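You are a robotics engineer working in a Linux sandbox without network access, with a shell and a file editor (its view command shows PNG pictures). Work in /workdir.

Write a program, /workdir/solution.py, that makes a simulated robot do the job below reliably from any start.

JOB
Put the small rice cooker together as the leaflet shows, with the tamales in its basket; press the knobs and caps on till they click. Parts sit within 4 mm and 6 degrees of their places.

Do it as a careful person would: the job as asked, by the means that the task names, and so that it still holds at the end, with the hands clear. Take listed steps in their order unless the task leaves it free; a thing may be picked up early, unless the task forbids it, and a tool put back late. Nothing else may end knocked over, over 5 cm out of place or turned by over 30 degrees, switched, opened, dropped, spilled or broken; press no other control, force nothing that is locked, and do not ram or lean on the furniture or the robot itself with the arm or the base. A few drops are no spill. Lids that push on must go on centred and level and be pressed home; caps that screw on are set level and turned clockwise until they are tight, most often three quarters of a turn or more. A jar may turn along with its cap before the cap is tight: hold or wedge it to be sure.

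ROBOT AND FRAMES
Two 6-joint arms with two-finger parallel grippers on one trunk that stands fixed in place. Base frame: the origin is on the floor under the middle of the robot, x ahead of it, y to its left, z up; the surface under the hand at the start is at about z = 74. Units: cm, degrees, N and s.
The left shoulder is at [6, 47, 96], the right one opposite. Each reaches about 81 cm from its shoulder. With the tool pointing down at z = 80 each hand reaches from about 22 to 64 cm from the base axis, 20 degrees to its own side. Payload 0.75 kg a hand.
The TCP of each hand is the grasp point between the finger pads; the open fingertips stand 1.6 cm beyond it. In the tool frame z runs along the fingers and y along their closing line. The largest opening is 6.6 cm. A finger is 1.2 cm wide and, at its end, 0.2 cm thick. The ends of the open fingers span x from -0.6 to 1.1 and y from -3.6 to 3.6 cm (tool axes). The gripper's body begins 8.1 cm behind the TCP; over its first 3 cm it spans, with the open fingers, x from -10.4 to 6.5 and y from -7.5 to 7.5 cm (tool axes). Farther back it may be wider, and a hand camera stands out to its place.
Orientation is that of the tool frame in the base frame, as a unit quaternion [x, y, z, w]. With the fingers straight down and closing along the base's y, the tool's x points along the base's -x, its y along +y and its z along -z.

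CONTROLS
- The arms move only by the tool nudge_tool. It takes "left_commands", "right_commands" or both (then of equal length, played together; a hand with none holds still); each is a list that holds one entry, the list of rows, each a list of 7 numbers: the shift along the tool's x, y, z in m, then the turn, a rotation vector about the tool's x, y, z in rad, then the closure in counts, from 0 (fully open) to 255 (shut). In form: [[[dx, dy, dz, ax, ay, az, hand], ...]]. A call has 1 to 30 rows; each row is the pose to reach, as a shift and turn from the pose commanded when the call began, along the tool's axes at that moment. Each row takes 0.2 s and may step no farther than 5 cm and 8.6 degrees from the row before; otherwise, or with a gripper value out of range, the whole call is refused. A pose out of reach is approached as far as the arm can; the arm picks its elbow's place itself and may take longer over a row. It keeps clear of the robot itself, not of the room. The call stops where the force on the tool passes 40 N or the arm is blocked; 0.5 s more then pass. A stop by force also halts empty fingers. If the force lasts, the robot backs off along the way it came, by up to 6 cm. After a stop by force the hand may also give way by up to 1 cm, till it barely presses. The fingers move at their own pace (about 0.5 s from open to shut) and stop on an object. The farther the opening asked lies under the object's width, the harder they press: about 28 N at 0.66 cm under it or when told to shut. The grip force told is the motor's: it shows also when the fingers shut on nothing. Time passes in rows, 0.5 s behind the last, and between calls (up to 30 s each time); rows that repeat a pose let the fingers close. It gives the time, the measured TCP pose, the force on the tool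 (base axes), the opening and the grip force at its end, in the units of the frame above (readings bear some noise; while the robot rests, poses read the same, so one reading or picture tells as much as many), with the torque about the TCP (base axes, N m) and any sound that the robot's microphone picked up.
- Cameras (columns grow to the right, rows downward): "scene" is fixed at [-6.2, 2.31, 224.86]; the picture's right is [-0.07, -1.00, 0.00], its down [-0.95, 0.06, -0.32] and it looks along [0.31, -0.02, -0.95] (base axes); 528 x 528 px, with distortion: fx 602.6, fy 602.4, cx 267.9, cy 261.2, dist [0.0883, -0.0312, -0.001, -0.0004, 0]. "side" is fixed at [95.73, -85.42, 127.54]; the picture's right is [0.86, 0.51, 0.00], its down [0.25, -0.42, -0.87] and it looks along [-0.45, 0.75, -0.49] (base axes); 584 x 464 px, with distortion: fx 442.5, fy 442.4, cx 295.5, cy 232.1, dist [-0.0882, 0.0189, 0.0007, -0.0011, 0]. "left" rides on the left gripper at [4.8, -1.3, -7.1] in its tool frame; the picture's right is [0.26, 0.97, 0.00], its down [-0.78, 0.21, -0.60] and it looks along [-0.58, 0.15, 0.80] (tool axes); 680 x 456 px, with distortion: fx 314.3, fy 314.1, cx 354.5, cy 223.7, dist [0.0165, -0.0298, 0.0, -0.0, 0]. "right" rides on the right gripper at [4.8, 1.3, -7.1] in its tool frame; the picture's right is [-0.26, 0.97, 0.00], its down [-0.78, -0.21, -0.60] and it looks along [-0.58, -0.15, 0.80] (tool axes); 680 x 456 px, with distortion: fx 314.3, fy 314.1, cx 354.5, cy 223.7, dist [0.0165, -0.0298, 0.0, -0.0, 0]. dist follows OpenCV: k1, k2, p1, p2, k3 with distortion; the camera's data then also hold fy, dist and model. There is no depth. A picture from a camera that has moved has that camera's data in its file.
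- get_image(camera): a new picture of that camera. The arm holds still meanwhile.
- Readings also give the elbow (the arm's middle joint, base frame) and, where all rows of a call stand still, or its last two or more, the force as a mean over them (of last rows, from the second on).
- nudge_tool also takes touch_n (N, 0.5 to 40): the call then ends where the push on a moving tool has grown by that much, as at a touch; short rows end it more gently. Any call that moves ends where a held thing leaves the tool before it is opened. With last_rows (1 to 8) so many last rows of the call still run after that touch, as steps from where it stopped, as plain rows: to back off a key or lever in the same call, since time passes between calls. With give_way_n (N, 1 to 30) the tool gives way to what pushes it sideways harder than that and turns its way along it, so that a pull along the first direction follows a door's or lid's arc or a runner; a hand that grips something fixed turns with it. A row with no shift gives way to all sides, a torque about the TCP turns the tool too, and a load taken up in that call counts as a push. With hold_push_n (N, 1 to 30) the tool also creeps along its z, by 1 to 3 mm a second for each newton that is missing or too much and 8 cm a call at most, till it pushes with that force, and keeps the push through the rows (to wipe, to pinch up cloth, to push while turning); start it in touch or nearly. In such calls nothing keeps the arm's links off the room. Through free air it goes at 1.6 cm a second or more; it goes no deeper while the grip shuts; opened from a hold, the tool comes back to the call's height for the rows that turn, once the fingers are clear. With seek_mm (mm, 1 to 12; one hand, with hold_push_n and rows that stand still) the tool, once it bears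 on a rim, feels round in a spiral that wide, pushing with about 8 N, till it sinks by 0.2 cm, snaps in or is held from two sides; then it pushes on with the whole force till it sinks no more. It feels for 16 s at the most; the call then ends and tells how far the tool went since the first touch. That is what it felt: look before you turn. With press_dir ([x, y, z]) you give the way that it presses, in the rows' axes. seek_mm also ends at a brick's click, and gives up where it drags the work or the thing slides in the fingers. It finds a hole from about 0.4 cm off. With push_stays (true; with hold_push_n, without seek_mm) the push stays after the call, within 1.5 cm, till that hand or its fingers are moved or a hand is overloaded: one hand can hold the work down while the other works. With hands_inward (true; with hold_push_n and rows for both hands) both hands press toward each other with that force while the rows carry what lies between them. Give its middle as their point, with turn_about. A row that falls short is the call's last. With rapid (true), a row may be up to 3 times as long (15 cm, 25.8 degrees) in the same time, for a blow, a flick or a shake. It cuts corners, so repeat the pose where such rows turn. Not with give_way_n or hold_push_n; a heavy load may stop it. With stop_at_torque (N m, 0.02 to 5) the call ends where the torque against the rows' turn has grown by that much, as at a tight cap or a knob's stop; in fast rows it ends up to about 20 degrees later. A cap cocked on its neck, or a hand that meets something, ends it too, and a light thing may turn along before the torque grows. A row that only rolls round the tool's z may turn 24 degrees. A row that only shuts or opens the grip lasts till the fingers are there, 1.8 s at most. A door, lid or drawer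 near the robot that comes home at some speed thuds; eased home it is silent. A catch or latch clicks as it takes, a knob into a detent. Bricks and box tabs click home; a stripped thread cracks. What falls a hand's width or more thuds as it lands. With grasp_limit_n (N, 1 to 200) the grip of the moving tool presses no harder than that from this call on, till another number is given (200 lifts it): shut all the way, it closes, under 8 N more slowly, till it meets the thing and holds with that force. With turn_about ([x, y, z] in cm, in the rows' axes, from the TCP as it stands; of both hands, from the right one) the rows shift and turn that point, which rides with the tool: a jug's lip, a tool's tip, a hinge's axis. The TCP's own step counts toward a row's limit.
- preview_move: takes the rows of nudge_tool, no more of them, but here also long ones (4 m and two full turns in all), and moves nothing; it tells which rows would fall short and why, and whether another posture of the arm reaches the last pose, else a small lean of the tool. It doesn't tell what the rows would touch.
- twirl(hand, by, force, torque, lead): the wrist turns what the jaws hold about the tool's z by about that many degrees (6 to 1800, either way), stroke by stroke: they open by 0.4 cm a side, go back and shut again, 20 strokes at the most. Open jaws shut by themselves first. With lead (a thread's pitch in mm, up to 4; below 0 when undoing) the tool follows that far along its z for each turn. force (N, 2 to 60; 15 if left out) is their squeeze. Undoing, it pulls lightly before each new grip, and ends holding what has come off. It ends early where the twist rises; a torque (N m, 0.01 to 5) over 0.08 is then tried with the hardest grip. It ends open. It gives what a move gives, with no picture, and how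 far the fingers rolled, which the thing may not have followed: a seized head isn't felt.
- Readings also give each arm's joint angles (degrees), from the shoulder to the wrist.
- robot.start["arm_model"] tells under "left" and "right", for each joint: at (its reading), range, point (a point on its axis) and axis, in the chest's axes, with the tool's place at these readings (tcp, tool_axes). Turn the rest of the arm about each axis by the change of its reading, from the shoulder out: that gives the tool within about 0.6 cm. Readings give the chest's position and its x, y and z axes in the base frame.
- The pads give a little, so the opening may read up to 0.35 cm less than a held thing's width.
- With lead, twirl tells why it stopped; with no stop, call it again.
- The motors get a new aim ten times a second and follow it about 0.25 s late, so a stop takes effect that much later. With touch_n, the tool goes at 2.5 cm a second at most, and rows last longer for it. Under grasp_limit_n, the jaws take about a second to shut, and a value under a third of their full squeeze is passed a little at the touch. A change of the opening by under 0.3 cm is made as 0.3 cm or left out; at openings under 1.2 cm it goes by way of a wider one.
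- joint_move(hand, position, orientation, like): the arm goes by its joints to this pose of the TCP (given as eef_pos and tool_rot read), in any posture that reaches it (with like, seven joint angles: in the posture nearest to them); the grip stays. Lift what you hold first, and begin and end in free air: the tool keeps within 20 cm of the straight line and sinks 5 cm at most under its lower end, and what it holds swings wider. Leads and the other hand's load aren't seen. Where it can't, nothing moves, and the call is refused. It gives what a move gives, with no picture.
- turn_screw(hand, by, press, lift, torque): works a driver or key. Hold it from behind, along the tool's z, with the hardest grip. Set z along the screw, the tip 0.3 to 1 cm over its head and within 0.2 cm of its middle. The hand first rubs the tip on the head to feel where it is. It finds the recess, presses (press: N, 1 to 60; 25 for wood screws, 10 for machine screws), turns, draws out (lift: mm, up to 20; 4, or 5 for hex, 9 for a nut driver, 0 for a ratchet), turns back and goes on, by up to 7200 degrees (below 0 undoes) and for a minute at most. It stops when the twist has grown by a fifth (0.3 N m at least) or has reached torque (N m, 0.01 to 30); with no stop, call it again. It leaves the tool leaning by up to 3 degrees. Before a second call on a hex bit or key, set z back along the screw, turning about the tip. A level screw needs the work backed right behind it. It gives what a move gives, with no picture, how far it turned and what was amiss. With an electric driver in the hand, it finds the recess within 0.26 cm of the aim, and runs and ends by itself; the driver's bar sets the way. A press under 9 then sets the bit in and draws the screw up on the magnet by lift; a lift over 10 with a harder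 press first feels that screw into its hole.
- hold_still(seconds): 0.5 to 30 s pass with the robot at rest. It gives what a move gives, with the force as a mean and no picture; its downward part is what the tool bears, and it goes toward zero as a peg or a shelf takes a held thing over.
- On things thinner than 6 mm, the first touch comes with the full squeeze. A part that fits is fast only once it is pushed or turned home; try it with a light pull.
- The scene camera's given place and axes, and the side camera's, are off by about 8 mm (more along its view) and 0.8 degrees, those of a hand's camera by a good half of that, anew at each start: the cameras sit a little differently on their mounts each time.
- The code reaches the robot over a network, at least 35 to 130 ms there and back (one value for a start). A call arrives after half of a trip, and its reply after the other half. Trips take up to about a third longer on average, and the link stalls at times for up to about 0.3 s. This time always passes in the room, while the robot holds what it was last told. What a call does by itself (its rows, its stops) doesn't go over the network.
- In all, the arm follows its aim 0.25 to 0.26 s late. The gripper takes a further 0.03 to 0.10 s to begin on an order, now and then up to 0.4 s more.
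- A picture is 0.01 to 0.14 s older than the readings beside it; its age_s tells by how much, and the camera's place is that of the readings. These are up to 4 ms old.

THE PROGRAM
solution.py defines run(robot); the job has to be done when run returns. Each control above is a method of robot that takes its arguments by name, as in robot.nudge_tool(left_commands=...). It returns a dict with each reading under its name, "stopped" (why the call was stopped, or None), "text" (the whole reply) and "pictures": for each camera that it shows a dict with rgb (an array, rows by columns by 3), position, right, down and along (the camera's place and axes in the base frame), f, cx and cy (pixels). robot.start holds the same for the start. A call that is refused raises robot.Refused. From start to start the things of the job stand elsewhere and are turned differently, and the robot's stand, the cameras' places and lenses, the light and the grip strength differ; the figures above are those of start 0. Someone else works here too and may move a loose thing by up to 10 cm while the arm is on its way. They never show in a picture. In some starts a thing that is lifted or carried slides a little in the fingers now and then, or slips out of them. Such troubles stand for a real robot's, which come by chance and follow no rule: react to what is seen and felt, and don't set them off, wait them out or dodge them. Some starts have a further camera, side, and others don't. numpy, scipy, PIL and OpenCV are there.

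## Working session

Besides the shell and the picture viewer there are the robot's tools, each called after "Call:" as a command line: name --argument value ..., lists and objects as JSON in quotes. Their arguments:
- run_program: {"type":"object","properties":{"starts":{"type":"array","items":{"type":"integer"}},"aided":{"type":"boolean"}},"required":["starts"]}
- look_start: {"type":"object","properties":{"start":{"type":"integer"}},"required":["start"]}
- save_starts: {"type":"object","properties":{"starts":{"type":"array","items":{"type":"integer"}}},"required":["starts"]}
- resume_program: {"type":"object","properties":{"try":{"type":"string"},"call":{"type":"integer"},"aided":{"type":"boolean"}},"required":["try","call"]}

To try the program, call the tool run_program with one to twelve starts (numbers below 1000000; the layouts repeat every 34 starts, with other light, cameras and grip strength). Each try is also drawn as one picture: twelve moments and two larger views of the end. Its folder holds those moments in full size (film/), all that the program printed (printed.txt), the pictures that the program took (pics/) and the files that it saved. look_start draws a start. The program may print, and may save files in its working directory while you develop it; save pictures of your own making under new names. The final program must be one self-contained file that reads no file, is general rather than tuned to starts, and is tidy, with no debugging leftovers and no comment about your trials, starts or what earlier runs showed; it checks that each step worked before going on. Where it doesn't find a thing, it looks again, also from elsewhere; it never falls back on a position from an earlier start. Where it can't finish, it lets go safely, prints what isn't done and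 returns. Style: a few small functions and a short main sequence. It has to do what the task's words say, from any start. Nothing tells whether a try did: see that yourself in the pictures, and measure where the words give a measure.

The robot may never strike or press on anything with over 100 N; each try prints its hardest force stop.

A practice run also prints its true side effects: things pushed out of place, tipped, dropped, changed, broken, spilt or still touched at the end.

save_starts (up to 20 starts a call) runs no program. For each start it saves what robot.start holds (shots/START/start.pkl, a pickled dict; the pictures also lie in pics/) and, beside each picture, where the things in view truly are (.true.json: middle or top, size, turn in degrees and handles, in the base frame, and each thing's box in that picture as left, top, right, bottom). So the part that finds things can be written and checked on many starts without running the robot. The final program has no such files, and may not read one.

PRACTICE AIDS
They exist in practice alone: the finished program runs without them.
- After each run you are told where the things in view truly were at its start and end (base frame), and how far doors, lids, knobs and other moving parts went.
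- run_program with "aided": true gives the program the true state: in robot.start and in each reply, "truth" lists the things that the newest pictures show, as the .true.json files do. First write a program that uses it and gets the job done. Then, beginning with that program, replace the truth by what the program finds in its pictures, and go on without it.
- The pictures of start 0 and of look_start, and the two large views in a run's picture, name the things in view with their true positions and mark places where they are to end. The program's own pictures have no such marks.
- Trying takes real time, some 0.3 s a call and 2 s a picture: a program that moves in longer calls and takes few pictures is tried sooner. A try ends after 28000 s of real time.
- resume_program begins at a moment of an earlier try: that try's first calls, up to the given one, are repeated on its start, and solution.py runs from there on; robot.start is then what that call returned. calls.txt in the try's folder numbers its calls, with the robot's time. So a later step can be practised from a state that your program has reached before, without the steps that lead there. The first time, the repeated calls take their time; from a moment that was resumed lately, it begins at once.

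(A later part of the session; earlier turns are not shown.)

```bash
cd /workdir; cat src/g_plan.py src/h_cell.py
```

```text
# ---------------------------------------------------------------- planning

BACK_OFF = 5.0
ROUND = np.arange(0, 360, 10)

# Where the pads can take a part: points and their azimuths, the width there, and how much wider the fingers let go.
Hold = namedtuple("Hold", "points azimuths width room")
Move = namedtuple("Move", "cost arm grasp target final")


def round_hold(height, radius):
    return Hold(np.tile((0, 0, height), (len(ROUND), 1)), ROUND, 2 * radius, 1.6)


def wall_hold(height, radius, thickness):
    points = turn(EZ, ROUND) @ (radius, 0, height)
    return Hold(np.vstack([points, points]), np.r_[ROUND + 90, ROUND - 90], thickness, 2.2)


HOLDS = {
    "timer knob": round_hold(1.2, 1.35), "button cap": round_hold(1.15, 1.05), "vent cap": round_hold(1.15, 1.45),
    "lid knob": round_hold(1.15, 1.9), "float valve": round_hold(2.35, 0.79), "drip cup": round_hold(4.35, 2.29),
    "paddle holder": round_hold(5.6, 1.99), "paddle": round_hold(8.0, 0.9), "inner lid": round_hold(2.6, 0.8),
    "outer lid": round_hold(3.55, 1.7), "pot": wall_hold(8.5, 7.4, 0.2), "basket": wall_hold(3.7, 8.245, 0.25),
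    "body": wall_hold(9.8, 8.46, 1.48),
    "tamale": Hold(np.array([(x, 0, 1.4) for x in (0, -1, 1, -2, 2) * 2]), np.repeat([0, 180], 5), 2.7, 0.8),
}


def grasps(name):
    """All tool poses, in the part's frame, in which it can be held, and how little each is liked."""
    hold, tilts = HOLDS[name], np.arange(-175, 180, 5)[:, None]
    poses = frame(hold.points, pointing(hold.azimuths, tilts)) @ frame(-PAD)
    costs = np.square((tilts - 20) / 70) + (name == "tamale") * 0.05 * np.square(hold.points[:, 0])
    return poses.reshape(-1, 4, 4), costs.ravel()


def gaps(centres, radii, things, floor=TABLE + 0.4):
    """For stacks of balls: the least distance, up to 3 cm, from the things, the table, the wall and the platform."""
    points, shape = centres.reshape(-1, 3), centres.shape[:-1]
    (x, y, z), radii = points.T, np.broadcast_to(radii, shape).ravel()
    least = np.minimum(np.min([z - floor, 62.5 - y, np.maximum(x - 20, z - 84)], 0) - radii, 3)
    for thing in things:
        corners, reach = apply(thing.pose, thing.shape.corners), radii[:, None] + 3
        near = np.all((points > corners.min(0) - reach) & (points < corners.max(0) + reach), 1)
        if near.any():
            least[near] = np.minimum(least[near], thing.shape.distance(apply(inv(thing.pose), points[near])) - radii[near])
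    return least.reshape(shape).min(-1)


def strain(q):
    """How awkward joint angles are; infinite where they cannot be reached."""
    spare = np.minimum(q - JOINT_RANGE[0], JOINT_RANGE[1] - q)
    cost = np.sum(np.square((1 - spare / (10, 6, 30, 50, 15, 40)).clip(0)), -1)
    return np.where(np.all(spare > 0, -1), cost, np.inf)


def lowest(name, pose):
    return apply(pose, SHAPES[name].corners)[:, 2].min()


def grasp_costs(arm, name, pose, holds, rise, things):
    """For a part at a pose: the cost of each grasp, with room to lift the part and to back off."""
    tools = pose @ holds
    ways = [tools, shifted(tools, rise * EZ), tools @ frame(-2 * EZ), tools @ frame(-BACK_OFF * EZ)]
    cost, least = np.where(tools[:, 2, 2] < -0.2, 0.0, np.inf), np.full(len(tools), 3.0)
    for way in ways:
        ok = np.isfinite(cost)
        cost[ok] = np.maximum(cost[ok], strain(arm.solve(way[ok])))
    floor = min(lowest(name, pose), TABLE + 0.4)
    for way, part in zip(ways, (pose, shifted(pose, rise * EZ), pose, pose)):
        ok = np.isfinite(cost) & (least > 0.1)
        if ok.any():
            centres, radii = arm.balls(arm.solve(way[ok]), HOLDS[name].width + HOLDS[name].room)
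            radii -= 0.2 * (radii < 0.3)
            least[ok] = np.minimum(least[ok], gaps(centres, radii, [*things, Thing(name, part)], floor))
    return np.where(least > 0.1, cost + 2 * np.square((1 - least / 0.7).clip(0)), np.inf)


def best_move(arms, name, holds, first, targets, rise, things):
    """The cheapest way to one of the (pose, cost) targets, given each arm's cost for taking up each grasp."""
    best = Move(np.inf, None, None, None, True)
    for (target, extra), (arm, costs) in itertools.product(sorted(targets, key=lambda t: t[1]), zip(arms, first)):
        ok = np.flatnonzero(costs + extra < best.cost)
        if len(ok):
            total = costs[ok] + extra + grasp_costs(arm, name, target, holds[ok], rise, things)
            if total.min() < best.cost:
                best = Move(total.min(), arm, holds[ok[total.argmin()]], target, True)
    return best


def plan(arms, part, lift, targets, rise, things, rests):
    """The next move for a part: straight to a target or, where that is awkward, to a rest on the table."""
    (holds, dislike), name = grasps(part.name), part.name
    first = [dislike + grasp_costs(arm, name, part.pose, holds, lift, things) for arm in arms]
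    best = best_move(arms, name, holds, first, targets, rise, things)
    if best.cost < 3.0 + min(extra for _, extra in targets):
        return best
    last = [dislike + np.min([extra + grasp_costs(arm, name, target, holds, rise, things) for target, extra in targets], 0)
            for arm in arms]
    for count, rest in enumerate(rests):
        onward = best_move(arms, name, holds, last, [(rest, 2.0)], 2, things).cost
        if onward < best.cost:
            move = best_move(arms, name, holds, first, [(rest, onward)], 2, things)
            best = move._replace(final=False) if move.cost < best.cost else best
        if best.cost < 2.5 + np.min(first) + np.min(last) + 0.01 * count:
            break
    if best.arm is None:
        raise Trouble(f"no arm can take the {name} to its place")
    return best


def route(arm, goal, clearance):
    """Joint angles by which the arm gets to those of the goal clear of everything, or None."""
    ends = np.array([arm.q, goal])
    poses, room = arm.pose_at(ends), clearance(ends)

    @functools.cache
    def margin(a, b):
        """The least clearance on a leg, leaving out where it is as tight as at the nearby end of the way."""
        q = np.linspace(a, b, int(np.abs(np.subtract(a, b)) @ [1, 1, 0.8, 0.3, 0.4, 0.2] / 1.2) + 2)
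        away, free = np.linalg.norm(arm.pose_at(q)[:, None, :3, 3] - poses[:, :3, 3], axis=2), clearance(q)
        return np.where(free > (room - 0.2 + 0.15 * away).min(1), 3, free).min()

    stops = []
    for pose in poses:
        inward = unit((arm.shoulder[:3, 3] - pose[:3, 3]) * [1, 1, 0])
        q = arm.solve(shifted(pose, np.array([up * EZ + back * inward for up in (3, 7, 12, 18, 25) for back in (0, 5, 12)])))
        stops.append([()] + [(tuple(stop),) for stop in q[np.isfinite(strain(q))]])
    ways = [(tuple(arm.q), *a, *b, tuple(goal)) for a, b in itertools.product(*stops)]
    ways.sort(key=lambda way: np.linalg.norm(np.diff(way, axis=0), axis=1).sum() + 8 * len(way))
    for least, way in itertools.product((1.8, 1.0, 0.3), ways):
        if all(margin(*way[i:][:2]) > least for i in (0, -2, len(way) // 2 - 1)):
            return np.array(way[1:])
# ---------------------------------------------------------------- the robot at its table

# Spots for the left hand (mirrored for the right): x, y, z, azimuth and tilt.
REST, TUCKED = (22, 28, 106, -45, 0), (7, 19, 104, -88, 0)
TOUR = ((34, 20, 102, -45, 10), (20, 16, 102, -20, 0), (38, 6, 103, -10, 15), (45, 22, 104, -85, 15),
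        (52, 42, 102, -40, 0), (36, 48, 101, -80, 10), (22, 46, 101, 0, 0))
SURE, FAIR = 0.4, 0.3


def spot(arm, x, y, z, azimuth, tilt):
    return joint_angles(inv(arm.shoulder) @ frame((x, y * arm.side, z), pointing(azimuth * arm.side, tilt)))


class Cell:
    """The two arms, the things on the table and the belief that ties them together."""

    def __init__(self, robot):
        self.robot, self.belief, self.things, self.wood = robot, Belief(), [], None
        self.arms = [Arm(robot, self.belief, name) for name in ("left", "right")]
        self.overhead = self.belief.doubt(Node(camera_pose(robot.start["pictures"]["scene"])), spread(1, 0.8))
        self.random = np.random.default_rng(0)

    def named(self, name):
        return [thing for thing in self.things if thing.name == name]

    def others(self, thing):
        return [other for other in self.things if other is not thing]

    def partner(self, arm):
        return self.arms[arm is self.arms[0]]

    def clearance(self, arm, q):
        """For stacks of joint angles: how far the arm and its load keep from everything."""
        centres, radii = arm.balls(q, arm.opening)
        if arm.held:
            skin = arm.held.shape.edges[arm.held.shape.edges[:, 9] < 1][::2]
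            points = apply(arm.pose_at(q) @ inv(arm.tool.pose) @ arm.held.pose, skin[:, :3])
            centres, radii = np.concatenate([centres, points], 1), np.r_[radii, skin[:, 9]]
        partner, sizes = self.partner(arm).balls(self.partner(arm).q, WIDEST)
        apart = np.linalg.norm(centres[:, :, None] - partner[sizes > 1.5], axis=3) - sizes[sizes > 1.5] - radii[:, None]
        return np.minimum(gaps(centres, radii, self.others(arm.held)), apart.min((1, 2)) - 3)

    def travel(self, arm, goal):
        """Takes the arm to these joint angles, round whatever is in the way."""
        if not np.isfinite(goal).all():
            raise Trouble(f"the {arm.name} arm cannot reach there")
        if np.abs(goal - arm.q).max() > 2:
            way = route(arm, goal, functools.partial(self.clearance, arm))
            if way is None:
                raise Trouble(f"the {arm.name} arm has no clear way")
            for stop in way:
                arm.go([stop])

    def withdraw(self, arm):
        self.travel(arm, spot(arm, *REST))

    def view(self, arm=None, align=False):
        """A new picture from a hand or from overhead, less the arms. `align` fits the camera's mount to the fingers."""
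        name = arm.name if arm else "scene"
        view = View(self.robot.get_image(camera=name)["pictures"][name], arm.camera if arm else self.overhead)
        if align:
            fingers = Thing("fingers", np.eye(4), arm.tool, finger_edges(arm.opening))
            self.belief.lock(view, fingers, [])
            self.belief.fit([view], [fingers], [])
        for seen in self.arms:
            if seen is arm:
                view.free = view.without([apply(arm.tool.pose, hull) for hull in finger_hulls(arm.opening)], 5)
            else:
                view.cover(*seen.balls(seen.q, seen.opening))
        return view

    def register(self, view):
        """Corrects the arm's model from one picture of known things, however far off it still is."""
        belief, things, before, outcomes = self.belief, self.things, self.belief.save(), []
        belief.follow([view])
        amounts = {thing: view.outline(thing, things)[3].sum() for thing in things if thing.name in BIG}
        seen = sorted((thing for thing in amounts if amounts[thing] > 30), key=lambda thing: -amounts[thing])
        for first in range(len(seen)):
            for thing in seen[first:] + seen[:first]:
                belief.lock(view, thing, things)
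            belief.fit([view], seen, things, (10, 6, 3, 2))
            shares, sizes = np.array([view.support(thing, things) for thing in seen]).T
            outcomes.append((shares @ sizes / (sizes.sum() + 8), belief.save()))
            belief.restore(before)
            if outcomes[-1][0] > 0.55:
                break
        share, state = max(outcomes, key=lambda outcome: outcome[0], default=(0, before))
        belief.restore(state if share > 0.42 else before)
        belief.follow([view])
        return share > 0.42

    def discover(self, name, views, least, slack=0.3, **where):
        """Adds the thing to the known ones if the views show it."""
        thing, score = find(name, views, self.things, **where)
        note("find", name, round(score, 2))  # DBG
        if score > least:
            self.things.append(thing)
            self.put(thing, thing.pose, slack)
        return score > least

    def put(self, thing, pose, slack=0.3):
        """Takes the thing to rest on the table in about this pose; a small one that seems level is level."""
        tilt = looseness(thing.name)[0] / 2
        if tilt > 1.9 and pose[2, 2] > np.cos(np.radians(4.5)):
            pose, tilt = upright(pose[:3, 3], heading(pose[:3, 0])), 0.5
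        thing.parent, thing.local = None, pose
        self.attach(thing, None, spread((slack, slack, 0.2), (tilt, tilt, 3)))

    def survey(self):
        """Calibrates the arms against the big parts on a tour of the table, and finds everything in its pictures."""
        belief, shots = self.belief, []
        for arm in self.arms:
            arm.go([spot(arm, *REST)])
            arm.go([spot(arm, *TUCKED)])
        overhead = self.view()
        for name in BIG:
            self.discover(name, [overhead], SURE, 5)
        belief.fit([overhead], self.things, self.things, (3, 2))
        for arm in self.arms:
            for place in (REST, *TOUR, REST):
                arm.go([spot(arm, *place)])
                if place in TOUR:
                    view = self.view(arm, align=True)
                    shots.append((arm, arm.q, view, self.register(view)))
        for name in BIG:
            if not self.named(name):
                self.discover(name, [view for *_, view, good in shots if good], SURE)
        for arm, q, view, _ in shots:
            now = arm.q
            arm.stand(q)
            self.register(view)
            arm.stand(now)
        belief.fit([overhead], self.things, self.things, (3, 2))
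        views = [overhead] + [view for *_, view, _ in shots]
        self.discover("leaflet", views, FAIR, area=((64, -36), (86, 50)), everywhere=True)
        for name in (*KINDS, "tamale", "tamale"):
            if name == "tamale" or name != "leaflet" and not self.named(name):
                self.discover(name, views, SURE if name in FIXTURES else FAIR)
        masks = [view.without([apply(t.pose, hull) for t in self.things for hull in t.shape.hulls()], 2) for view in views]
        self.wood = colour_maps(views, masks, ((-0.1, 0, -0.05), (0.6, 0.12, 0.15)), table_grid(1), [0])

    def track(self, views, thing, node, tries=1):
        """Fits the thing in the views, from several starts within the node's doubt. Tells how well it fits."""
        belief, before, outcomes = self.belief, self.belief.save(), []
        for attempt in range(tries):
            if attempt:
                slot = belief.slots[node]
                node.correct(self.random.multivariate_normal(np.zeros(6), belief.cov[slot, slot]))
            if attempt != 1:
                for view in views:
                    belief.lock(view, thing, self.things)
            belief.fit(views, [thing], self.things, (12, 7, 4, 2.5))
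            outcomes.append((max(agreement([view], thing, self.things) for view in views), belief.save()))
            belief.restore(before)
            if outcomes[-1][0] > 0.5:
                break
        share, state = max(outcomes, key=lambda outcome: outcome[0])
        belief.restore(state if share > FAIR else before)
        belief.follow(views)
        return share

    def refresh(self, views):
        """Fits everything that the views show near where it is believed to be."""
        for thing in self.things:
            if thing.parent is None:
                self.belief.doubt(thing, spread((0.03, 0.03, 0.005), (0.02, 0.02, 0.1 * (KINDS[thing.name].period > 0))), 1)
        self.belief.follow(views)
        seen = [thing for thing in self.things
                if thing.name != "leaflet" and max(view.support(thing, self.things, 4)[0] for view in views) > SURE]
        self.belief.fit(views, seen, self.things, (6, 3, 2))

    def attach(self, thing, parent, deviations):
        """From now on the thing moves with this node."""
        thing.local = inv(parent.pose) @ thing.pose if parent else thing.pose
        thing.parent = parent
        self.belief.doubt(thing, deviations * ([1] * 5 + [KINDS[thing.name].period > 0]) + 1e-3)

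    def search(self, thing):
        """Finds a thing that is not where it was, from more and more places."""
        last, views = thing.pose[:3, 3], []
        self.things.remove(thing)
        stops = sorted(itertools.product(self.arms, TOUR), key=lambda stop: np.linalg.norm(
            apply(stop[0].pose_at(spot(stop[0], *stop[1])), (-10, 0, 25))[:2] - last[:2]))
        try:
            for count, (arm, place) in enumerate(stops, 1):
                self.withdraw(self.partner(arm))
                self.travel(arm, spot(arm, *place))
                views.append(self.view(arm))
                self.refresh(views[-1:])
                if count in (2, 4, 8, len(stops)):
                    area = (np.maximum(last[:2] - 14, WHOLE_TABLE[0]), last[:2] + 14) if count < 8 else WHOLE_TABLE
                    found, score = find(thing.name, views, self.things, area)
                    note("search", thing.name, count, round(score, 2))  # DBG
                    if score > (SURE if count < 8 else FAIR):
                        return self.put(thing, found.pose)
        finally:
            self.things.append(thing)
        raise Trouble(f"the {thing.name} is nowhere to be seen")

    def rests(self, part):
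        """Poses in which the part can be put down on a level, free place for a new grasp; its own place first."""
        kind, others, grid = KINDS[part.name], self.others(part), table_grid(1)
        wood = self.wood[..., 0] / (self.wood[..., 1] + 1e-6)
        disc = cv2.getStructuringElement(cv2.MORPH_ELLIPSE, (2 * int(kind.length + 2) + 1,) * 2)
        bare, mat = (cv2.erode(np.uint8(zone & (self.wood[..., 1] > 0.005)), disc) > 0 for zone in (wood > 0.45, wood < 0.25))
        grid[..., 2] = TABLE + 0.4 * mat
        places = grid[::3, ::3][((bare | mat) & (grid[..., 0] > 31 + kind.length / 2))[::3, ::3]]
        rim = turn(EZ, ROUND) @ EX * kind.length + EZ * 4
        places = places[gaps(places[:, None] + np.vstack([rim, 4 * EZ]), 1.0, others) > 2]
        places = list(places[np.argsort(np.linalg.norm(places[:, :2] - (35, 0), axis=1))][:40])
        if part.parent is None and part.pose[2, 2] > 0.99:
            places.insert(0, part.pose[:3, 3])
        return [upright(place, yaw) for place in places for yaw in range(0, 360, 40 if kind.period else 60)]
```

```bash
cd /workdir; cat src/i_job.py; cat dev/m1.py dev/dbg.py dev/rec.py build.py
```

```text
# ---------------------------------------------------------------- the job

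# A part, the one that bears it, its place on that and its turn against the body; the height over that place
# where it has to find its way in, the height where it is clear of everything, and whether it clicks.
Step = namedtuple("Step", "name base offset yaw entry clear click")
STEPS = (
    Step("timer knob", "body", (-2.6, -12.9, 4.04), 0, 0.86, 0.9, True),
    Step("button cap", "body", (2.6, -12.9, 4.04), 0, 0.86, 0.9, True),
    Step("pot", "body", (0, 0, 3.95), 0, 7.5, 7.6, False),
    Step("basket", "pot", (0, 0, 8.66), 0, 0.74, 0.8, False),
    Step("tamale", "basket", (0, 4.26, 1.0), 0, 0.0, 0.5, False),
    Step("tamale", "basket", (0, -4.26, 1.0), 0, 0.0, 0.5, False),
    Step("tamale", "basket", (0, 0, 1.0), 0, 0.0, 0.5, False),
    Step("inner lid", "basket", (0, 0, 4.28), 0, 0.72, 0.8, False),
    Step("outer lid", "inner lid", (0, 0, 0.2), 0, 2.0, 4.2, False),
    Step("float valve", "outer lid", (-5.5, 0, 1.18), 0, 1.22, 1.3, False),
    Step("vent cap", "outer lid", (5.5, 0, 2.4), 0, 1.2, 1.2, True),
    Step("lid knob", "inner lid", (0, 0, 4.2), 0, 1.0, 1.0, True),
    Step("paddle holder", "body", (9.3, -8.4, 3.95), 0, 4.45, 4.5, False),
    Step("drip cup", "body", (-9.3, -8.4, 5.22), 0, 3.18, 3.2, False),
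    Step("paddle", "paddle holder", (0, 0, 0.3), 47.9, 5.8, 5.8, False),
)
HOVER = 2.4


def seat(cell, step):
    """Where the part belongs, going by where the part that bears it now is."""
    base, body = cell.named(step.base)[0], cell.named("body")[0]
    axes = body.pose[:3, :3]
    if step.base in ("basket", "outer lid"):
        axes = axes @ turn(EZ, wrap(heading((inv(body.pose) @ base.pose)[:3, 0]), KINDS[step.base].period))
    return frame(base.pose[:3, 3], axes) @ upright(step.offset, step.yaw)


def variants(step):
    """The poses, relative to the seat, in which the part may be let go, and how little each is liked."""
    turns = [upright((0, 0, 0), yaw) for yaw in range(0, 360, KINDS[step.name].period or 10)]
    if step.name != "tamale":
        return [(shifted(pose, 0.4 * EZ * (step.name == "pot")), 0.0) for pose in turns]
    return [(frame((0, 0, drop + 0.011 * abs(lean)), turn(EX, lean)) @ pose, abs(lean) / 12 + drop)
            for pose in turns for lean in range(-21, 22, 7) for drop in (0.15, 0.6)]


def misfit(part, goal):
    """The part's offset from the goal, its tilt and its turn against it."""
    local, period = inv(goal) @ part.pose, KINDS[part.name].period
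    return local[:3, 3], angle(local[:3, 2], EZ), wrap(heading(local[:3, 0]), period) if period else 0.0


def tool_goal(arm, target, rise=0.0):
    """The tool pose that brings the held part, as it now sits in the fingers, over the target."""
    part, target = arm.held, shifted(target, rise * EZ)
    held = inv(arm.tool.pose) @ part.pose
    if not KINDS[part.name].period:
        target = target @ upright((0, 0, 0), heading((arm.grasp @ held)[:3, 0]))
    return target @ inv(held)


def pick(cell, part, move, lift):
    """Takes the part up, after seeing that it is still where it was."""
    arm, hold = move.arm, HOLDS[part.name]
    cell.withdraw(cell.partner(arm))
    for room in (3.0, 2.0, 1.4, hold.room):
        opening = min(hold.width + max(room, hold.room), WIDEST)
        if gaps(*arm.balls(arm.solve(part.pose @ move.grasp), opening), cell.things, 0) > 0.3:
            break
    arm.set_fingers(opening)
    cell.travel(arm, arm.solve(part.pose @ move.grasp @ frame(-BACK_OFF * EZ)))
    for _ in range(2):
        view = cell.view(arm)
        share = cell.track([view], part, part, 2)
        check("pick", cell, part, share, [view])  # DBG
        if share < FAIR:
            raise Trouble(f"the {part.name} is not where it was")
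        cell.refresh([view])
        for _ in range(2):
            if np.linalg.norm(arm.lag(part.pose @ move.grasp)) > 0.22:
                arm.move(part.pose @ move.grasp)
    arm.set_fingers(0, grasp_limit_n=5 if part.name == "tamale" else 200)
    note("grip", arm.opening, arm.reading("finger_force"), arm.lag(part.pose @ move.grasp))  # DBG
    if not -0.55 < arm.opening - hold.width < 0.3 or arm.opening < hold.width / 2:
        raise Trouble(f"the fingers missed the {part.name}")
    aside = apply(inv(arm.tool.pose) @ part.pose @ move.grasp, PAD)[1]
    arm.pinch.local, arm.held, arm.grasp, arm.clicked = frame(PAD), part, move.grasp, False
    cell.attach(part, arm.pinch, spread(0.02, 0.1))
    part.local = shifted(part.local, -aside * EY)
    cell.belief.doubt(arm.pinch, spread(0.1, 1.5 if part.name in (*BIG, "tamale", "paddle") else 0.7))
    arm.move(shifted(arm.tool.pose, lift * EZ))
    examine(cell, arm, [cell.view(arm)])


def examine(cell, arm, views):
    """Sees how the part sits in the fingers, allowing for more and more of a slide."""
    part, best = arm.held, (-1, None)
    before = cell.belief.save()
    for scale, tries in ((1, 2), (4, 5)):
        cell.belief.doubt(arm.pinch, scale * spread((0.1, 0.03, 0.1), 1.2 if part.name in BIG else (0.4, 1, 0.4)), 1)
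        share = cell.track(views, part, arm.pinch, tries) - 0.015 * scale
        best = max(best, (share, cell.belief.save()), key=lambda option: option[0])
        cell.belief.restore(before)
        if share > SURE:
            break
    cell.belief.restore(best[1])
    cell.refresh(views)
    check("held", cell, part, best[0], views)  # DBG
    if best[0] < 0.2 or not holding(arm):
        raise Trouble(f"the {part.name} has slipped")


def holding(arm):
    return arm.held is not None and arm.opening > HOLDS[arm.held.name].width / 2


def watch(cell, arm):
    """Takes a hand to where its camera sees the whole cooker."""
    x, y, _ = cell.named("body")[0].pose[:3, 3]
    cell.travel(arm, spot(arm, x - 13, y * arm.side + 22, 105, -62, 30))


def lower(cell, step, arm, variant, eyes):
    """Lines the held part up from above, always ending on the way down, and tries whether it goes in."""
    part, body = arm.held, cell.named("body")[0]

    def goal(rise):
        return tool_goal(arm, seat(cell, step) @ variant, rise)

    entry = max(step.entry - variant[2, 3], 0)
    for rise in (step.clear + 1.2, entry + 0.55):
        views = [cell.view(eye) for eye in eyes]
        cell.belief.doubt(body, spread((0.05, 0.05, 0.01), (0.02, 0.02, 0.1)), 1)
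        share = cell.track(views, body, body, 2)
        examine(cell, arm, views)
        check("over", cell, part, share, views, step)  # DBG
        arm.move(goal(rise), 0.3)
    if np.linalg.norm(arm.lag(goal(0))[:2]) > 0.1:
        arm.move(goal(entry + 0.2), 0.3)
    check("entry", cell, part, 0, [], step)  # DBG
    probe = goal(max(entry - 0.6, -0.1))
    arm.move(probe, 0.2)
    check("probe %.2f" % arm.lag(probe)[2], cell, part, 0, [], step)  # DBG
    if arm.lag(probe)[2] > 0.3 and entry and not step.click:
        return False
    if entry > 0.6:
        arm.move(goal(0), 0.3)
        check("down", cell, part, 0, [], step)  # DBG
    if step.click:
        for force in (8, 16, 24, 31):
            if not arm.clicked:
                arm.push(force)
                check("push %d %s" % (force, arm.reading("contact_force")), cell, part, 0, [], step)  # DBG
        arm.push(0)
        return arm.clicked
    return arm.lag(goal(0))[2] < 0.45


def place(cell, step, arm, variant):
    """Puts the held part in its seat and lets go of it."""
    part, body, eyes = arm.held, cell.named("body")[0], [arm]
    cell.travel(arm, arm.solve(tool_goal(arm, seat(cell, step) @ variant, step.clear + HOVER)))
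    if step.name in (*BIG, "tamale", "paddle"):
        watch(cell, cell.partner(arm))
        eyes.append(cell.partner(arm))
    for _ in range(5):
        if lower(cell, step, arm, variant, eyes):
            break
        arm.move(tool_goal(arm, seat(cell, step) @ variant, step.clear + HOVER))
    else:
        raise Trouble(f"the {part.name} does not go in")
    let_go(arm)
    part.parent, part.local = None, seat(cell, step) @ upright((0, 0, 0), heading(variant[:3, 0]))
    cell.attach(part, body, spread((0.2, 0.2, 0.15), (1.5, 1.5, 2.5) if step.name != "pot" else 0.7))
    cell.belief.doubt(body, spread((0.1, 0.1, 0.01), (0.02, 0.02, 0.3)), 1)
    views = [cell.view(eye) for eye in eyes]
    cell.refresh(views)
    share = cell.track(views, part, part, 4)
    check("placed", cell, part, share, views, step)  # DBG
    if share < FAIR and not step.click:
        raise Trouble(f"the {part.name} is not to be seen in its place")


def let_go(arm):
    hold, arm.held = HOLDS[arm.held.name], None
    arm.set_fingers(hold.width + hold.room)
    arm.move(arm.tool.pose @ frame(-BACK_OFF * EZ))


def set_down(cell, arm, target):
    """Puts the held part on the table."""
    part = arm.held
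    cell.travel(arm, arm.solve(tool_goal(arm, target, HOVER)))
    examine(cell, arm, [cell.view(arm)])
    arm.move(tool_goal(arm, target, 0.8))
    arm.move(tool_goal(arm, target, -0.15), 0.2)
    let_go(arm)
    cell.put(part, target)


def recover(cell, part):
    """After trouble: frees the hands and finds out where the part is."""
    for arm in cell.arms:
        if holding(arm):
            others = cell.others(part)
            grasp = inv(part.pose) @ arm.tool.pose
            rest = min(cell.rests(part), key=lambda rest: grasp_costs(arm, part.name, rest, grasp[None], HOVER, others)[0])
            arm.move(shifted(arm.tool.pose, 2 * EZ))
            return set_down(cell, arm, rest)
        if arm.held:
            arm.held = None
            cell.put(part, upright((*part.pose[:2, 3], TABLE)))
        if arm.grip > 250:
            arm.set_fingers(HOLDS[part.name].width + HOLDS[part.name].room)
        if cell.clearance(arm, arm.q[None])[0] < 1.5:
            arm.move(arm.tool.pose @ frame(-BACK_OFF * EZ))
    cell.search(part)


def seated(cell, step, part):
    offset, tilt, yaw = misfit(part, seat(cell, step))
    return np.linalg.norm(offset[:2]) < 0.33 and abs(offset[2]) < 0.45 and max(tilt, abs(yaw)) < 4.5


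def next_move(cell, step, part):
    goal = seat(cell, step)
    lift = step.clear + 1 if part.parent else 4.5 if part.name == "paddle" else 2.0
    return plan(cell.arms, part, lift, [(goal @ pose, cost) for pose, cost in variants(step)], step.clear + HOVER,
                cell.others(part), cell.rests(part)), lift


def fit_part(cell, step, part):
    """Brings the part to its seat, in as many moves and attempts as it takes."""
    for _ in range(6):
        move, lift = next_move(cell, step, part)
        variant = inv(seat(cell, step)) @ move.target
        note("plan", step.name, move.arm.name, round(move.cost, 2), move.final, "tilt", angle(move.grasp[:3, 2], -EZ).round(), "lean", angle(variant[:3, 2], EZ).round(), variant[2, 3].round(1))  # DBG
        try:
            pick(cell, part, move, lift)
            if not move.final:
                set_down(cell, move.arm, move.target)
                continue
            place(cell, step, move.arm, variant)
            if step.click or seated(cell, step, part):
                return
            note("NOT SEATED")  # DBG
        except Trouble as trouble:
            note("TROUBLE", trouble)  # DBG
            recover(cell, part)
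    raise Trouble(f"the {part.name} could not be put in its place")
def report(cell):
    for arm in cell.arms: watch(cell,arm)
    for v in [cell.view(a) for a in cell.arms]+[cell.view()]: pass
def run(robot):
    r=Rec(robot); STATE['robot']=r
    try:
        if RESUME: cell,first=restore(RESUME,r)
        else: cell=Cell(r); cell.survey(); first=0; checkpoint(cell,'0',0)
        for i,step in list(enumerate(STEPS))[first:]:
            parts=[t for t in cell.named(step.name) if t.parent is None]
            part=parts[0]
            fit_part(cell,step,part); checkpoint(cell,str(i+1),i+1)
        report(cell); print('ALL DONE')
    except Exception: traceback.print_exc(file=__import__('sys').stdout)
    r.save(); print('\n'*2500)
RESUME=None
NAMES={'small cooker body':'body','small inner pot':'pot','steamer basket':'basket','rice paddle':'paddle'}
STATE={'robot':None,'n':0,'truth':[]}
def note(*a):
    r=STATE['robot']; print('[%d]'%(len(r.log)-1+STATE.get('base',0) if r else 0),*a)
def dbg_draw(view,things,focus):
    im=view.rgb[:,:,::-1].copy(); im[view.free==0]=im[view.free==0]//4*3+np.uint8([40,0,0])
    for t in things:
        _,px,n,w=view.outline(t,things)
        for p,ww in zip(px,w): cv2.circle(im,tuple(np.int32(p*16)),12,(255,0,255) if t is focus else (0,255,255),-1,cv2.LINE_AA,4)
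    return im[::-1,::-1]
def true_of(thing):
    L=STATE['robot'].log; c=apply(thing.pose,(0,0,KINDS[thing.name].height/2 if thing.name!='inner lid' else 2.6))
    for n,k,o,t in L[::-1]:
        m=[x for x in o.get('truth') or [] if NAMES.get(x['name'],x['name'])==thing.name]
        if m:
            x=min(m,key=lambda x:np.linalg.norm(c-x['centre'])); p=np.array(x['centre'])
            if thing.name=='body': p=p+turn(EZ,x['yaw'])@[.15,2.7,0]
            return p,c,x
    return None,c,None
def check(tag,cell,part,share,views,step=None):
    p,c,x=true_of(part); s=''
    if step:
        o,t,y=misfit(part,seat(cell,step)); s+=' off %s t%.1f y%.1f'%(o,t,y)
    if p is not None and views:
        ref=cell.named(step.base if step else 'body')[0]; pb,cb,xb=true_of(ref)
        if pb is not None: s+=' | err %s T%.0f'%((c-cb)-(p-pb),x['tilt'])+(' z%.1f'%(x['foot_top_z'][0]-xb['foot_top_z'][0]) if step else '')
    if part.parent and part.parent is not cell.named('body')[0]:
        w=twist_between(frame(PAD),part.parent.local); s+=' hand %s %s'%(w[:3],np.degrees(w[3:]).round(1))
    note(tag,part.name,'%.2f'%share,s)
    if views:
        STATE['n']=len(STATE['robot'].log)-1+STATE.get('base',0)
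        cv2.imwrite('d%03d_%s.jpg'%(STATE['n'],tag),np.hstack([dbg_draw(v,cell.things,part) for v in views if v.rgb.shape[0]==456]))
def checkpoint(cell,name,extra=None):
    r=cell.robot; cell.robot=None; keep=[a.reply for a in cell.arms]
    for a in cell.arms: a.robot=None; a.reply={k:v for k,v in a.reply.items() if k!='pictures'}
    import io
    class P(pickle.Pickler):
        def persistent_id(s,o):
            if isinstance(o,type) and o.__name__ in('Cell','Arm','Joints','Node','Thing','Belief'): return ('c',o.__name__)
            if isinstance(o,Shape): return ('s',[k for k,v in SHAPES.items() if v is o][0])
    with open('ck_%s.pkl'%name,'wb') as f: P(f).dump((cell,len(r.log)-1+STATE.get('base',0),extra))
    cell.robot=r
    for a in cell.arms: a.robot=r
    note('checkpoint',name,'t=%.0f'%max(a.reply['t'] for a in cell.arms))
def restore(path,robot):
    class U(pickle.Unpickler):
        def persistent_load(s,i): return globals()[i[1]] if i[0]=='c' else SHAPES[i[1]]
    cell,STATE['base'],extra=U(open(path,'rb')).load(); cell.robot=robot
    for a in cell.arms: a.robot=robot
    return cell,extra
import pickle, time, traceback
np.set_printoptions(precision=2,suppress=True,linewidth=200)
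class Rec:
    def __init__(s,robot):
        s.r=robot; s.start=robot.start; s.Refused=robot.Refused; s.log=[('start',{},robot.start,None)]; s.tag=None
    def __getattr__(s,name):
        def f(**k):
            o=getattr(s.r,name)(**k); s.log.append((name,k,dict(o),s.tag)); return o
        return f
    def save(s):
        for n,k,o,t in s.log:
            if n!='start' and o.get('pictures'):
                o['pictures']={c:{**p,'rgb':cv2.imencode('.png',p['rgb'])[1]} for c,p in o['pictures'].items()}
        pickle.dump(s.log,open('log.pkl','wb'))
def load_log(path):
    log=pickle.load(open(path,'rb'))
    for n,k,o,t in log:
        if n!='start' and o.get('pictures'):
            for p in o['pictures'].values(): p['rgb']=cv2.imdecode(p['rgb'],1)
    return log
"""build.py [extra dev files...] -> solution.py ; with -m writes dev/sol.py (module for offline use)"""
import sys,glob
args=sys.argv[1:]; out='/workdir/solution.py'
if args and args[0]=='-m': out='/workdir/dev/sol.py'; args=args[1:]
files=sorted(glob.glob('/workdir/src/*.py'))+['/workdir/dev/'+a for a in args]
open(out,'w').write('\n\n'.join(open(f).read().rstrip('\n')+'\n' for f in files))
```

Call:
run_program --starts '[0,1,5,8,9,18]' --aided true

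```text
start 0: the program ran to its end; ended at 948 s after 626 calls; force stops 2, the hardest at 40 N; side effects: none; picture: runs/012_start0/film.png
truly, at the start (base frame, cm): small cooker body middle [49.1, -0.1, 79.7], turned -90.0 degrees; small inner pot middle [55.4, 22.0, 79.1], turned -90.0 degrees; steamer basket middle [60.3, -22.9, 76.9], turned 95.0 degrees; tamale middle [30.8, 21.5, 75.5], turned -170.0 degrees; tamale middle [53.5, 47.7, 75.4], turned 60.0 degrees; tamale middle [42.1, 26.2, 75.5], turned -180.0 degrees; inner lid middle [36.1, -39.0, 77.0], turned 38.0 degrees; outer lid middle [35.6, 39.6, 76.3], turned 6.0 degrees; float valve middle [64.6, 36.8, 75.3], turned -113.0 degrees; drip cup middle [31.8, -23.0, 76.8], turned 86.0 degrees; paddle holder middle [41.5, -22.2, 77.4], turned -91.0 degrees; rice paddle middle [62.3, -42.9, 82.9], turned -174.0 degrees; lid knob middle [52.7, 37.7, 75.5], turned -125.0 degrees; vent cap middle [57.2, -55.6, 74.8], turned 123.0 degrees; timer knob middle [32.4, 4.5, 74.9], turned 115.0 degrees; button cap middle [60.4, 32.3, 75.2], turned -88.0 degrees
truly, at the end (base frame, cm): small cooker body middle [49.0, 0.0, 79.7], turned -91.0 degrees; small inner pot middle [51.5, -0.1, 82.7], turned -177.0 degrees; steamer basket middle [51.4, -0.1, 89.1], turned 90.0 degrees; tamale middle [47.2, -0.2, 89.0], turned -89.0 degrees; tamale middle [51.3, -0.3, 89.0], turned -90.0 degrees; inner lid middle [51.3, 0.0, 93.5], turned 129.0 degrees; outer lid middle [51.3, 0.0, 93.1], turned -91.0 degrees; float valve middle [51.4, 5.5, 93.6], turned 157.0 degrees; drip cup middle [43.5, 9.3, 81.6], turned -43.0 degrees; paddle holder middle [43.1, -9.4, 80.9], turned 179.0 degrees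; rice paddle middle [43.0, -9.4, 86.9], turned 138.0 degrees; lid knob middle [51.3, 0.0, 96.2], turned -54.0 degrees; vent cap middle [51.3, -5.5, 94.4], turned 168.0 degrees; timer knob middle [38.9, 2.5, 78.9], turned 84.0 degrees; button cap middle [38.8, -2.7, 78.8], turned -13.0 degrees; pot mat middle [47.3, 29.0, 74.7], turned -90.0 degrees

start 1: the program ran to its end; ended at 620 s after 404 calls; force stops 0; side effects: none; picture: runs/012_start1/film.png
truly, at the start (base frame, cm): small cooker body middle [47.4, -1.9, 79.7], turned -90.0 degrees; small inner pot middle [55.4, 22.0, 79.1], turned -90.0 degrees; steamer basket middle [55.2, -26.2, 76.9], turned -90.0 degrees; tamale middle [30.7, 13.7, 75.5], turned 179.0 degrees; tamale middle [38.2, 18.5, 75.5], turned -90.0 degrees; tamale middle [43.3, 18.5, 75.5], turned -90.0 degrees; inner lid middle [35.5, -40.8, 77.0], turned 167.0 degrees; outer lid middle [37.1, 35.9, 76.4], turned -177.0 degrees; float valve middle [49.0, 11.8, 75.3], turned -90.0 degrees; drip cup middle [52.5, -40.3, 76.8], turned 113.0 degrees; paddle holder middle [30.1, -9.2, 77.0], turned -63.0 degrees; rice paddle middle [66.7, -40.3, 82.5], turned -9.0 degrees; lid knob middle [50.2, 44.0, 75.5], turned 83.0 degrees; vent cap middle [61.9, -51.0, 74.8], turned 99.0 degrees; timer knob middle [37.3, -26.7, 75.3], turned -95.0 degrees; button cap middle [62.3, 53.5, 74.8], turned -91.0 degrees
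truly, at the end (base frame, cm): small cooker body middle [47.3, -1.9, 79.7], turned -90.0 degrees; small inner pot middle [49.9, -1.9, 82.7], turned -173.0 degrees; steamer basket middle [49.8, -1.9, 89.1], turned -88.0 degrees; tamale middle [49.5, -2.7, 89.0], turned -90.0 degrees; tamale middle [45.2, -2.7, 89.0], turned -87.0 degrees; tamale middle [53.9, -2.1, 89.0], turned -87.0 degrees; inner lid middle [49.8, -2.0, 93.5], turned 130.0 degrees; outer lid middle [49.8, -2.0, 93.1], turned -89.0 degrees; float valve middle [49.7, 3.5, 93.6], turned 11.0 degrees; drip cup middle [41.6, 7.2, 81.6], turned 165.0 degrees; paddle holder middle [41.7, -11.5, 80.9], turned -151.0 degrees; rice paddle middle [41.7, -11.6, 86.9], turned 138.0 degrees; lid knob middle [49.8, -2.0, 96.2], turned -45.0 degrees; vent cap middle [50.0, -7.4, 94.4], turned 100.0 degrees; timer knob middle [37.1, 0.5, 78.9], turned 175.0 degrees; button cap middle [37.1, -4.7, 78.8], turned -150.0 degrees

start 5: the program ran to its end; ended at 126 s after 75 calls; force stops 1, the hardest at 41 N; side effects: sc dial is still touched; sc dial does not stay where it was left; picture: runs/012_start5/film.png
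truly, at the start (base frame, cm): small cooker body middle [46.8, -1.7, 79.7], turned -91.0 degrees; small inner pot middle [56.6, 20.9, 79.1], turned -92.0 degrees; steamer basket middle [56.6, -26.4, 76.9], turned -84.0 degrees; tamale middle [29.5, 18.1, 75.1], turned -90.0 degrees; tamale middle [38.3, 28.1, 75.5], turned 126.0 degrees; tamale middle [44.4, 17.9, 75.5], turned -92.0 degrees; inner lid middle [39.9, -48.0, 77.0], turned -163.0 degrees; outer lid middle [41.9, 42.8, 76.4], turned -95.0 degrees; float valve middle [55.5, 49.3, 75.3], turned -33.0 degrees; drip cup middle [29.0, -31.6, 76.4], turned 39.0 degrees; paddle holder middle [66.3, -12.1, 77.0], turned 171.0 degrees; rice paddle middle [39.8, -29.9, 82.9], turned 126.0 degrees; lid knob middle [63.5, 32.2, 75.5], turned -158.0 degrees; vent cap middle [71.5, -40.0, 74.8], turned -16.0 degrees; timer knob middle [31.0, 1.1, 74.9], turned -84.0 degrees; button cap middle [60.2, 54.2, 74.8], turned -150.0 degrees
truly, at the end (base frame, cm): small cooker body middle [46.8, -1.6, 79.7], turned -92.0 degrees; small inner pot middle [56.6, 20.9, 79.1], turned -92.0 degrees; steamer basket middle [56.6, -26.4, 76.9], turned -84.0 degrees; tamale middle [29.5, 18.1, 75.1], turned -90.0 degrees; tamale middle [38.3, 28.1, 75.5], turned 126.0 degrees; tamale middle [44.4, 17.9, 75.5], turned -92.0 degrees; inner lid middle [39.9, -48.0, 77.0], turned -163.0 degrees; outer lid middle [41.9, 42.8, 76.4], turned -95.0 degrees; float valve middle [55.5, 49.3, 75.3], turned -33.0 degrees; drip cup middle [29.0, -31.6, 76.4], turned 39.0 degrees; paddle holder middle [66.3, -12.1, 77.0], turned 171.0 degrees; rice paddle middle [39.8, -29.9, 82.9], turned 126.0 degrees; lid knob middle [63.5, 32.2, 75.5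], turned -158.0 degrees; vent cap middle [71.5, -40.0, 74.8], turned -16.0 degrees; timer knob middle [34.3, 9.5, 77.8], turned -84.0 degrees; button cap middle [60.2, 54.2, 74.8], turned -150.0 degrees

start 8: the program ran to its end; ended at 655 s after 420 calls; force stops 1, the hardest at 40 N; side effects: none; picture: runs/012_start8/film.png
truly, at the start (base frame, cm): small cooker body middle [48.0, -1.3, 79.7], turned -92.0 degrees; small inner pot middle [56.7, 27.0, 79.1], turned -85.0 degrees; steamer basket middle [54.9, -25.3, 76.9], turned -88.0 degrees; tamale middle [34.3, 29.3, 75.5], turned -75.0 degrees; tamale middle [39.9, 21.9, 75.5], turned -85.0 degrees; tamale middle [44.9, 22.4, 75.5], turned -85.0 degrees; inner lid middle [39.7, -39.3, 77.0], turned -88.0 degrees; outer lid middle [41.2, 45.9, 76.4], turned 94.0 degrees; float valve middle [40.9, 31.7, 75.7], turned -33.0 degrees; drip cup middle [54.0, -39.2, 76.8], turned 14.0 degrees; paddle holder middle [30.7, 4.8, 77.0], turned 178.0 degrees; rice paddle middle [63.2, -42.8, 82.9], turned 85.0 degrees; lid knob middle [63.0, 44.9, 75.5], turned -133.0 degrees; vent cap middle [55.3, -55.6, 74.8], turned 178.0 degrees; timer knob middle [32.0, -11.0, 74.9], turned 170.0 degrees; button cap middle [34.2, 19.7, 75.2], turned 49.0 degrees
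truly, at the end (base frame, cm): small cooker body middle [48.0, -1.3, 79.7], turned -92.0 degrees; small inner pot middle [50.6, -1.3, 82.7], turned -176.0 degrees; steamer basket middle [50.5, -1.2, 89.1], turned -91.0 degrees; tamale middle [54.7, -1.4, 89.0], turned -91.0 degrees; tamale middle [46.1, -1.5, 89.0], turned -90.0 degrees; tamale middle [50.4, -1.5, 89.0], turned -91.0 degrees; inner lid middle [50.5, -1.2, 93.5], turned -151.0 degrees; outer lid middle [50.5, -1.3, 93.1], turned -97.0 degrees; float valve middle [51.1, 4.2, 93.6], turned 8.0 degrees; drip cup middle [42.6, 8.1, 81.6], turned 72.0 degrees; paddle holder middle [41.9, -10.5, 80.9], turned 85.0 degrees; rice paddle middle [41.9, -10.4, 86.9], turned 136.0 degrees; lid knob middle [50.5, -1.2, 96.2], turned 106.0 degrees; vent cap middle [49.9, -6.7, 94.4], turned -64.0 degrees; timer knob middle [37.9, 1.5, 78.9], turned 176.0 degrees; button cap middle [37.7, -3.7, 78.8], turned -11.0 degrees

start 9: the program ran to its end; ended at 658 s after 430 calls; force stops 2, the hardest at 40 N; side effects: none; picture: runs/012_start9/film.png
truly, at the start (base frame, cm): small cooker body middle [48.7, -0.4, 79.7], turned -88.0 degrees; small inner pot middle [54.4, 23.7, 79.1], turned -87.0 degrees; steamer basket middle [56.4, -25.2, 76.9], turned -88.0 degrees; tamale middle [31.2, 0.1, 75.1], turned -59.0 degrees; tamale middle [37.4, 19.4, 75.5], turned -87.0 degrees; tamale middle [42.5, 19.6, 75.5], turned -87.0 degrees; inner lid middle [46.3, -47.8, 77.0], turned -136.0 degrees; outer lid middle [38.4, 36.3, 76.4], turned -87.0 degrees; float valve middle [54.6, 45.0, 75.7], turned -26.0 degrees; drip cup middle [31.8, -9.1, 76.4], turned -85.0 degrees; paddle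 holder middle [42.1, -17.3, 77.4], turned -94.0 degrees; rice paddle middle [68.2, -54.8, 82.5], turned -58.0 degrees; lid knob middle [60.8, 43.3, 75.5], turned 27.0 degrees; vent cap middle [28.8, -32.9, 74.8], turned -153.0 degrees; timer knob middle [34.2, -25.7, 75.3], turned -100.0 degrees; button cap middle [56.1, 35.7, 75.2], turned -85.0 degrees
truly, at the end (base frame, cm): small cooker body middle [48.7, -0.4, 79.7], turned -88.0 degrees; small inner pot middle [51.3, -0.3, 82.7], turned -174.0 degrees; steamer basket middle [51.4, -0.3, 89.1], turned -89.0 degrees; tamale middle [51.5, -0.4, 89.0], turned -86.0 degrees; tamale middle [47.1, -0.3, 89.0], turned -90.0 degrees; tamale middle [55.4, -0.5, 89.0], turned -89.0 degrees; inner lid middle [51.5, -0.4, 93.5], turned -172.0 degrees; outer lid middle [51.5, -0.4, 93.1], turned -87.0 degrees; float valve middle [51.2, 5.2, 93.6], turned -114.0 degrees; drip cup middle [31.8, -9.1, 76.4], turned -85.0 degrees; paddle holder middle [42.0, -17.4, 77.4], turned -94.0 degrees; rice paddle middle [68.2, -54.8, 82.5], turned -58.0 degrees; lid knob middle [60.8, 43.3, 75.5], turned 27.0 degrees; vent cap middle [28.4, -33.6, 74.8], turned -150.0 degrees; timer knob middle [38.4, 1.7, 78.9], turned -28.0 degrees; button cap middle [38.6, -3.5, 78.8], turned -43.0 degrees

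start 18: the program ran to its end; ended at 414 s after 279 calls; force stops 0; side effects: sc inner lid is still touched; picture: runs/012_start18/film.png
truly, at the start (base frame, cm): small cooker body middle [47.4, 8.1, 79.7], turned -90.0 degrees; small inner pot middle [55.4, 32.0, 79.1], turned -90.0 degrees; steamer basket middle [56.9, -18.5, 76.9], turned -172.0 degrees; tamale middle [30.2, 22.2, 75.4], turned -122.0 degrees; tamale middle [32.2, 31.1, 75.5], turned 164.0 degrees; tamale middle [43.2, 30.2, 75.5], turned -91.0 degrees; inner lid middle [37.6, -29.7, 77.0], turned -90.0 degrees; outer lid middle [40.0, 45.4, 76.4], turned -90.0 degrees; float valve middle [66.4, 47.8, 75.3], turned -164.0 degrees; drip cup middle [33.7, -11.7, 76.8], turned 60.0 degrees; paddle holder middle [41.2, -8.8, 77.4], turned 77.0 degrees; rice paddle middle [71.9, -40.3, 82.5], turned 51.0 degrees; lid knob middle [59.6, 55.6, 75.4], turned 128.0 degrees; vent cap middle [76.3, -33.1, 74.8], turned 117.0 degrees; timer knob middle [31.3, 14.0, 74.9], turned -160.0 degrees; button cap middle [28.0, 42.0, 74.8], turned 1.0 degrees
truly, at the end (base frame, cm): small cooker body middle [47.4, 8.1, 79.7], turned -90.0 degrees; small inner pot middle [49.9, 7.8, 82.7], turned 178.0 degrees; steamer basket middle [49.9, 7.7, 89.1], turned -96.0 degrees; tamale middle [50.0, 7.6, 89.0], turned -91.0 degrees; tamale middle [45.7, 7.6, 89.0], turned 90.0 degrees; tamale middle [54.2, 7.9, 89.0], turned -90.0 degrees; inner lid middle [49.6, 7.1, 96.8], turned -143.0 degrees; outer lid middle [40.0, 45.4, 76.4], turned -90.0 degrees; float valve middle [66.4, 47.8, 75.3], turned -164.0 degrees; drip cup middle [33.7, -11.7, 76.8], turned 60.0 degrees; paddle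 holder middle [41.2, -8.8, 77.4], turned 77.0 degrees; rice paddle middle [71.9, -40.3, 82.5], turned 51.0 degrees; lid knob middle [59.6, 55.6, 75.4], turned 128.0 degrees; vent cap middle [76.3, -33.1, 74.8], turned 117.0 degrees; timer knob middle [37.2, 10.5, 78.9], turned -117.0 degrees; button cap middle [37.2, 5.3, 78.8], turned 162.0 degrees
```

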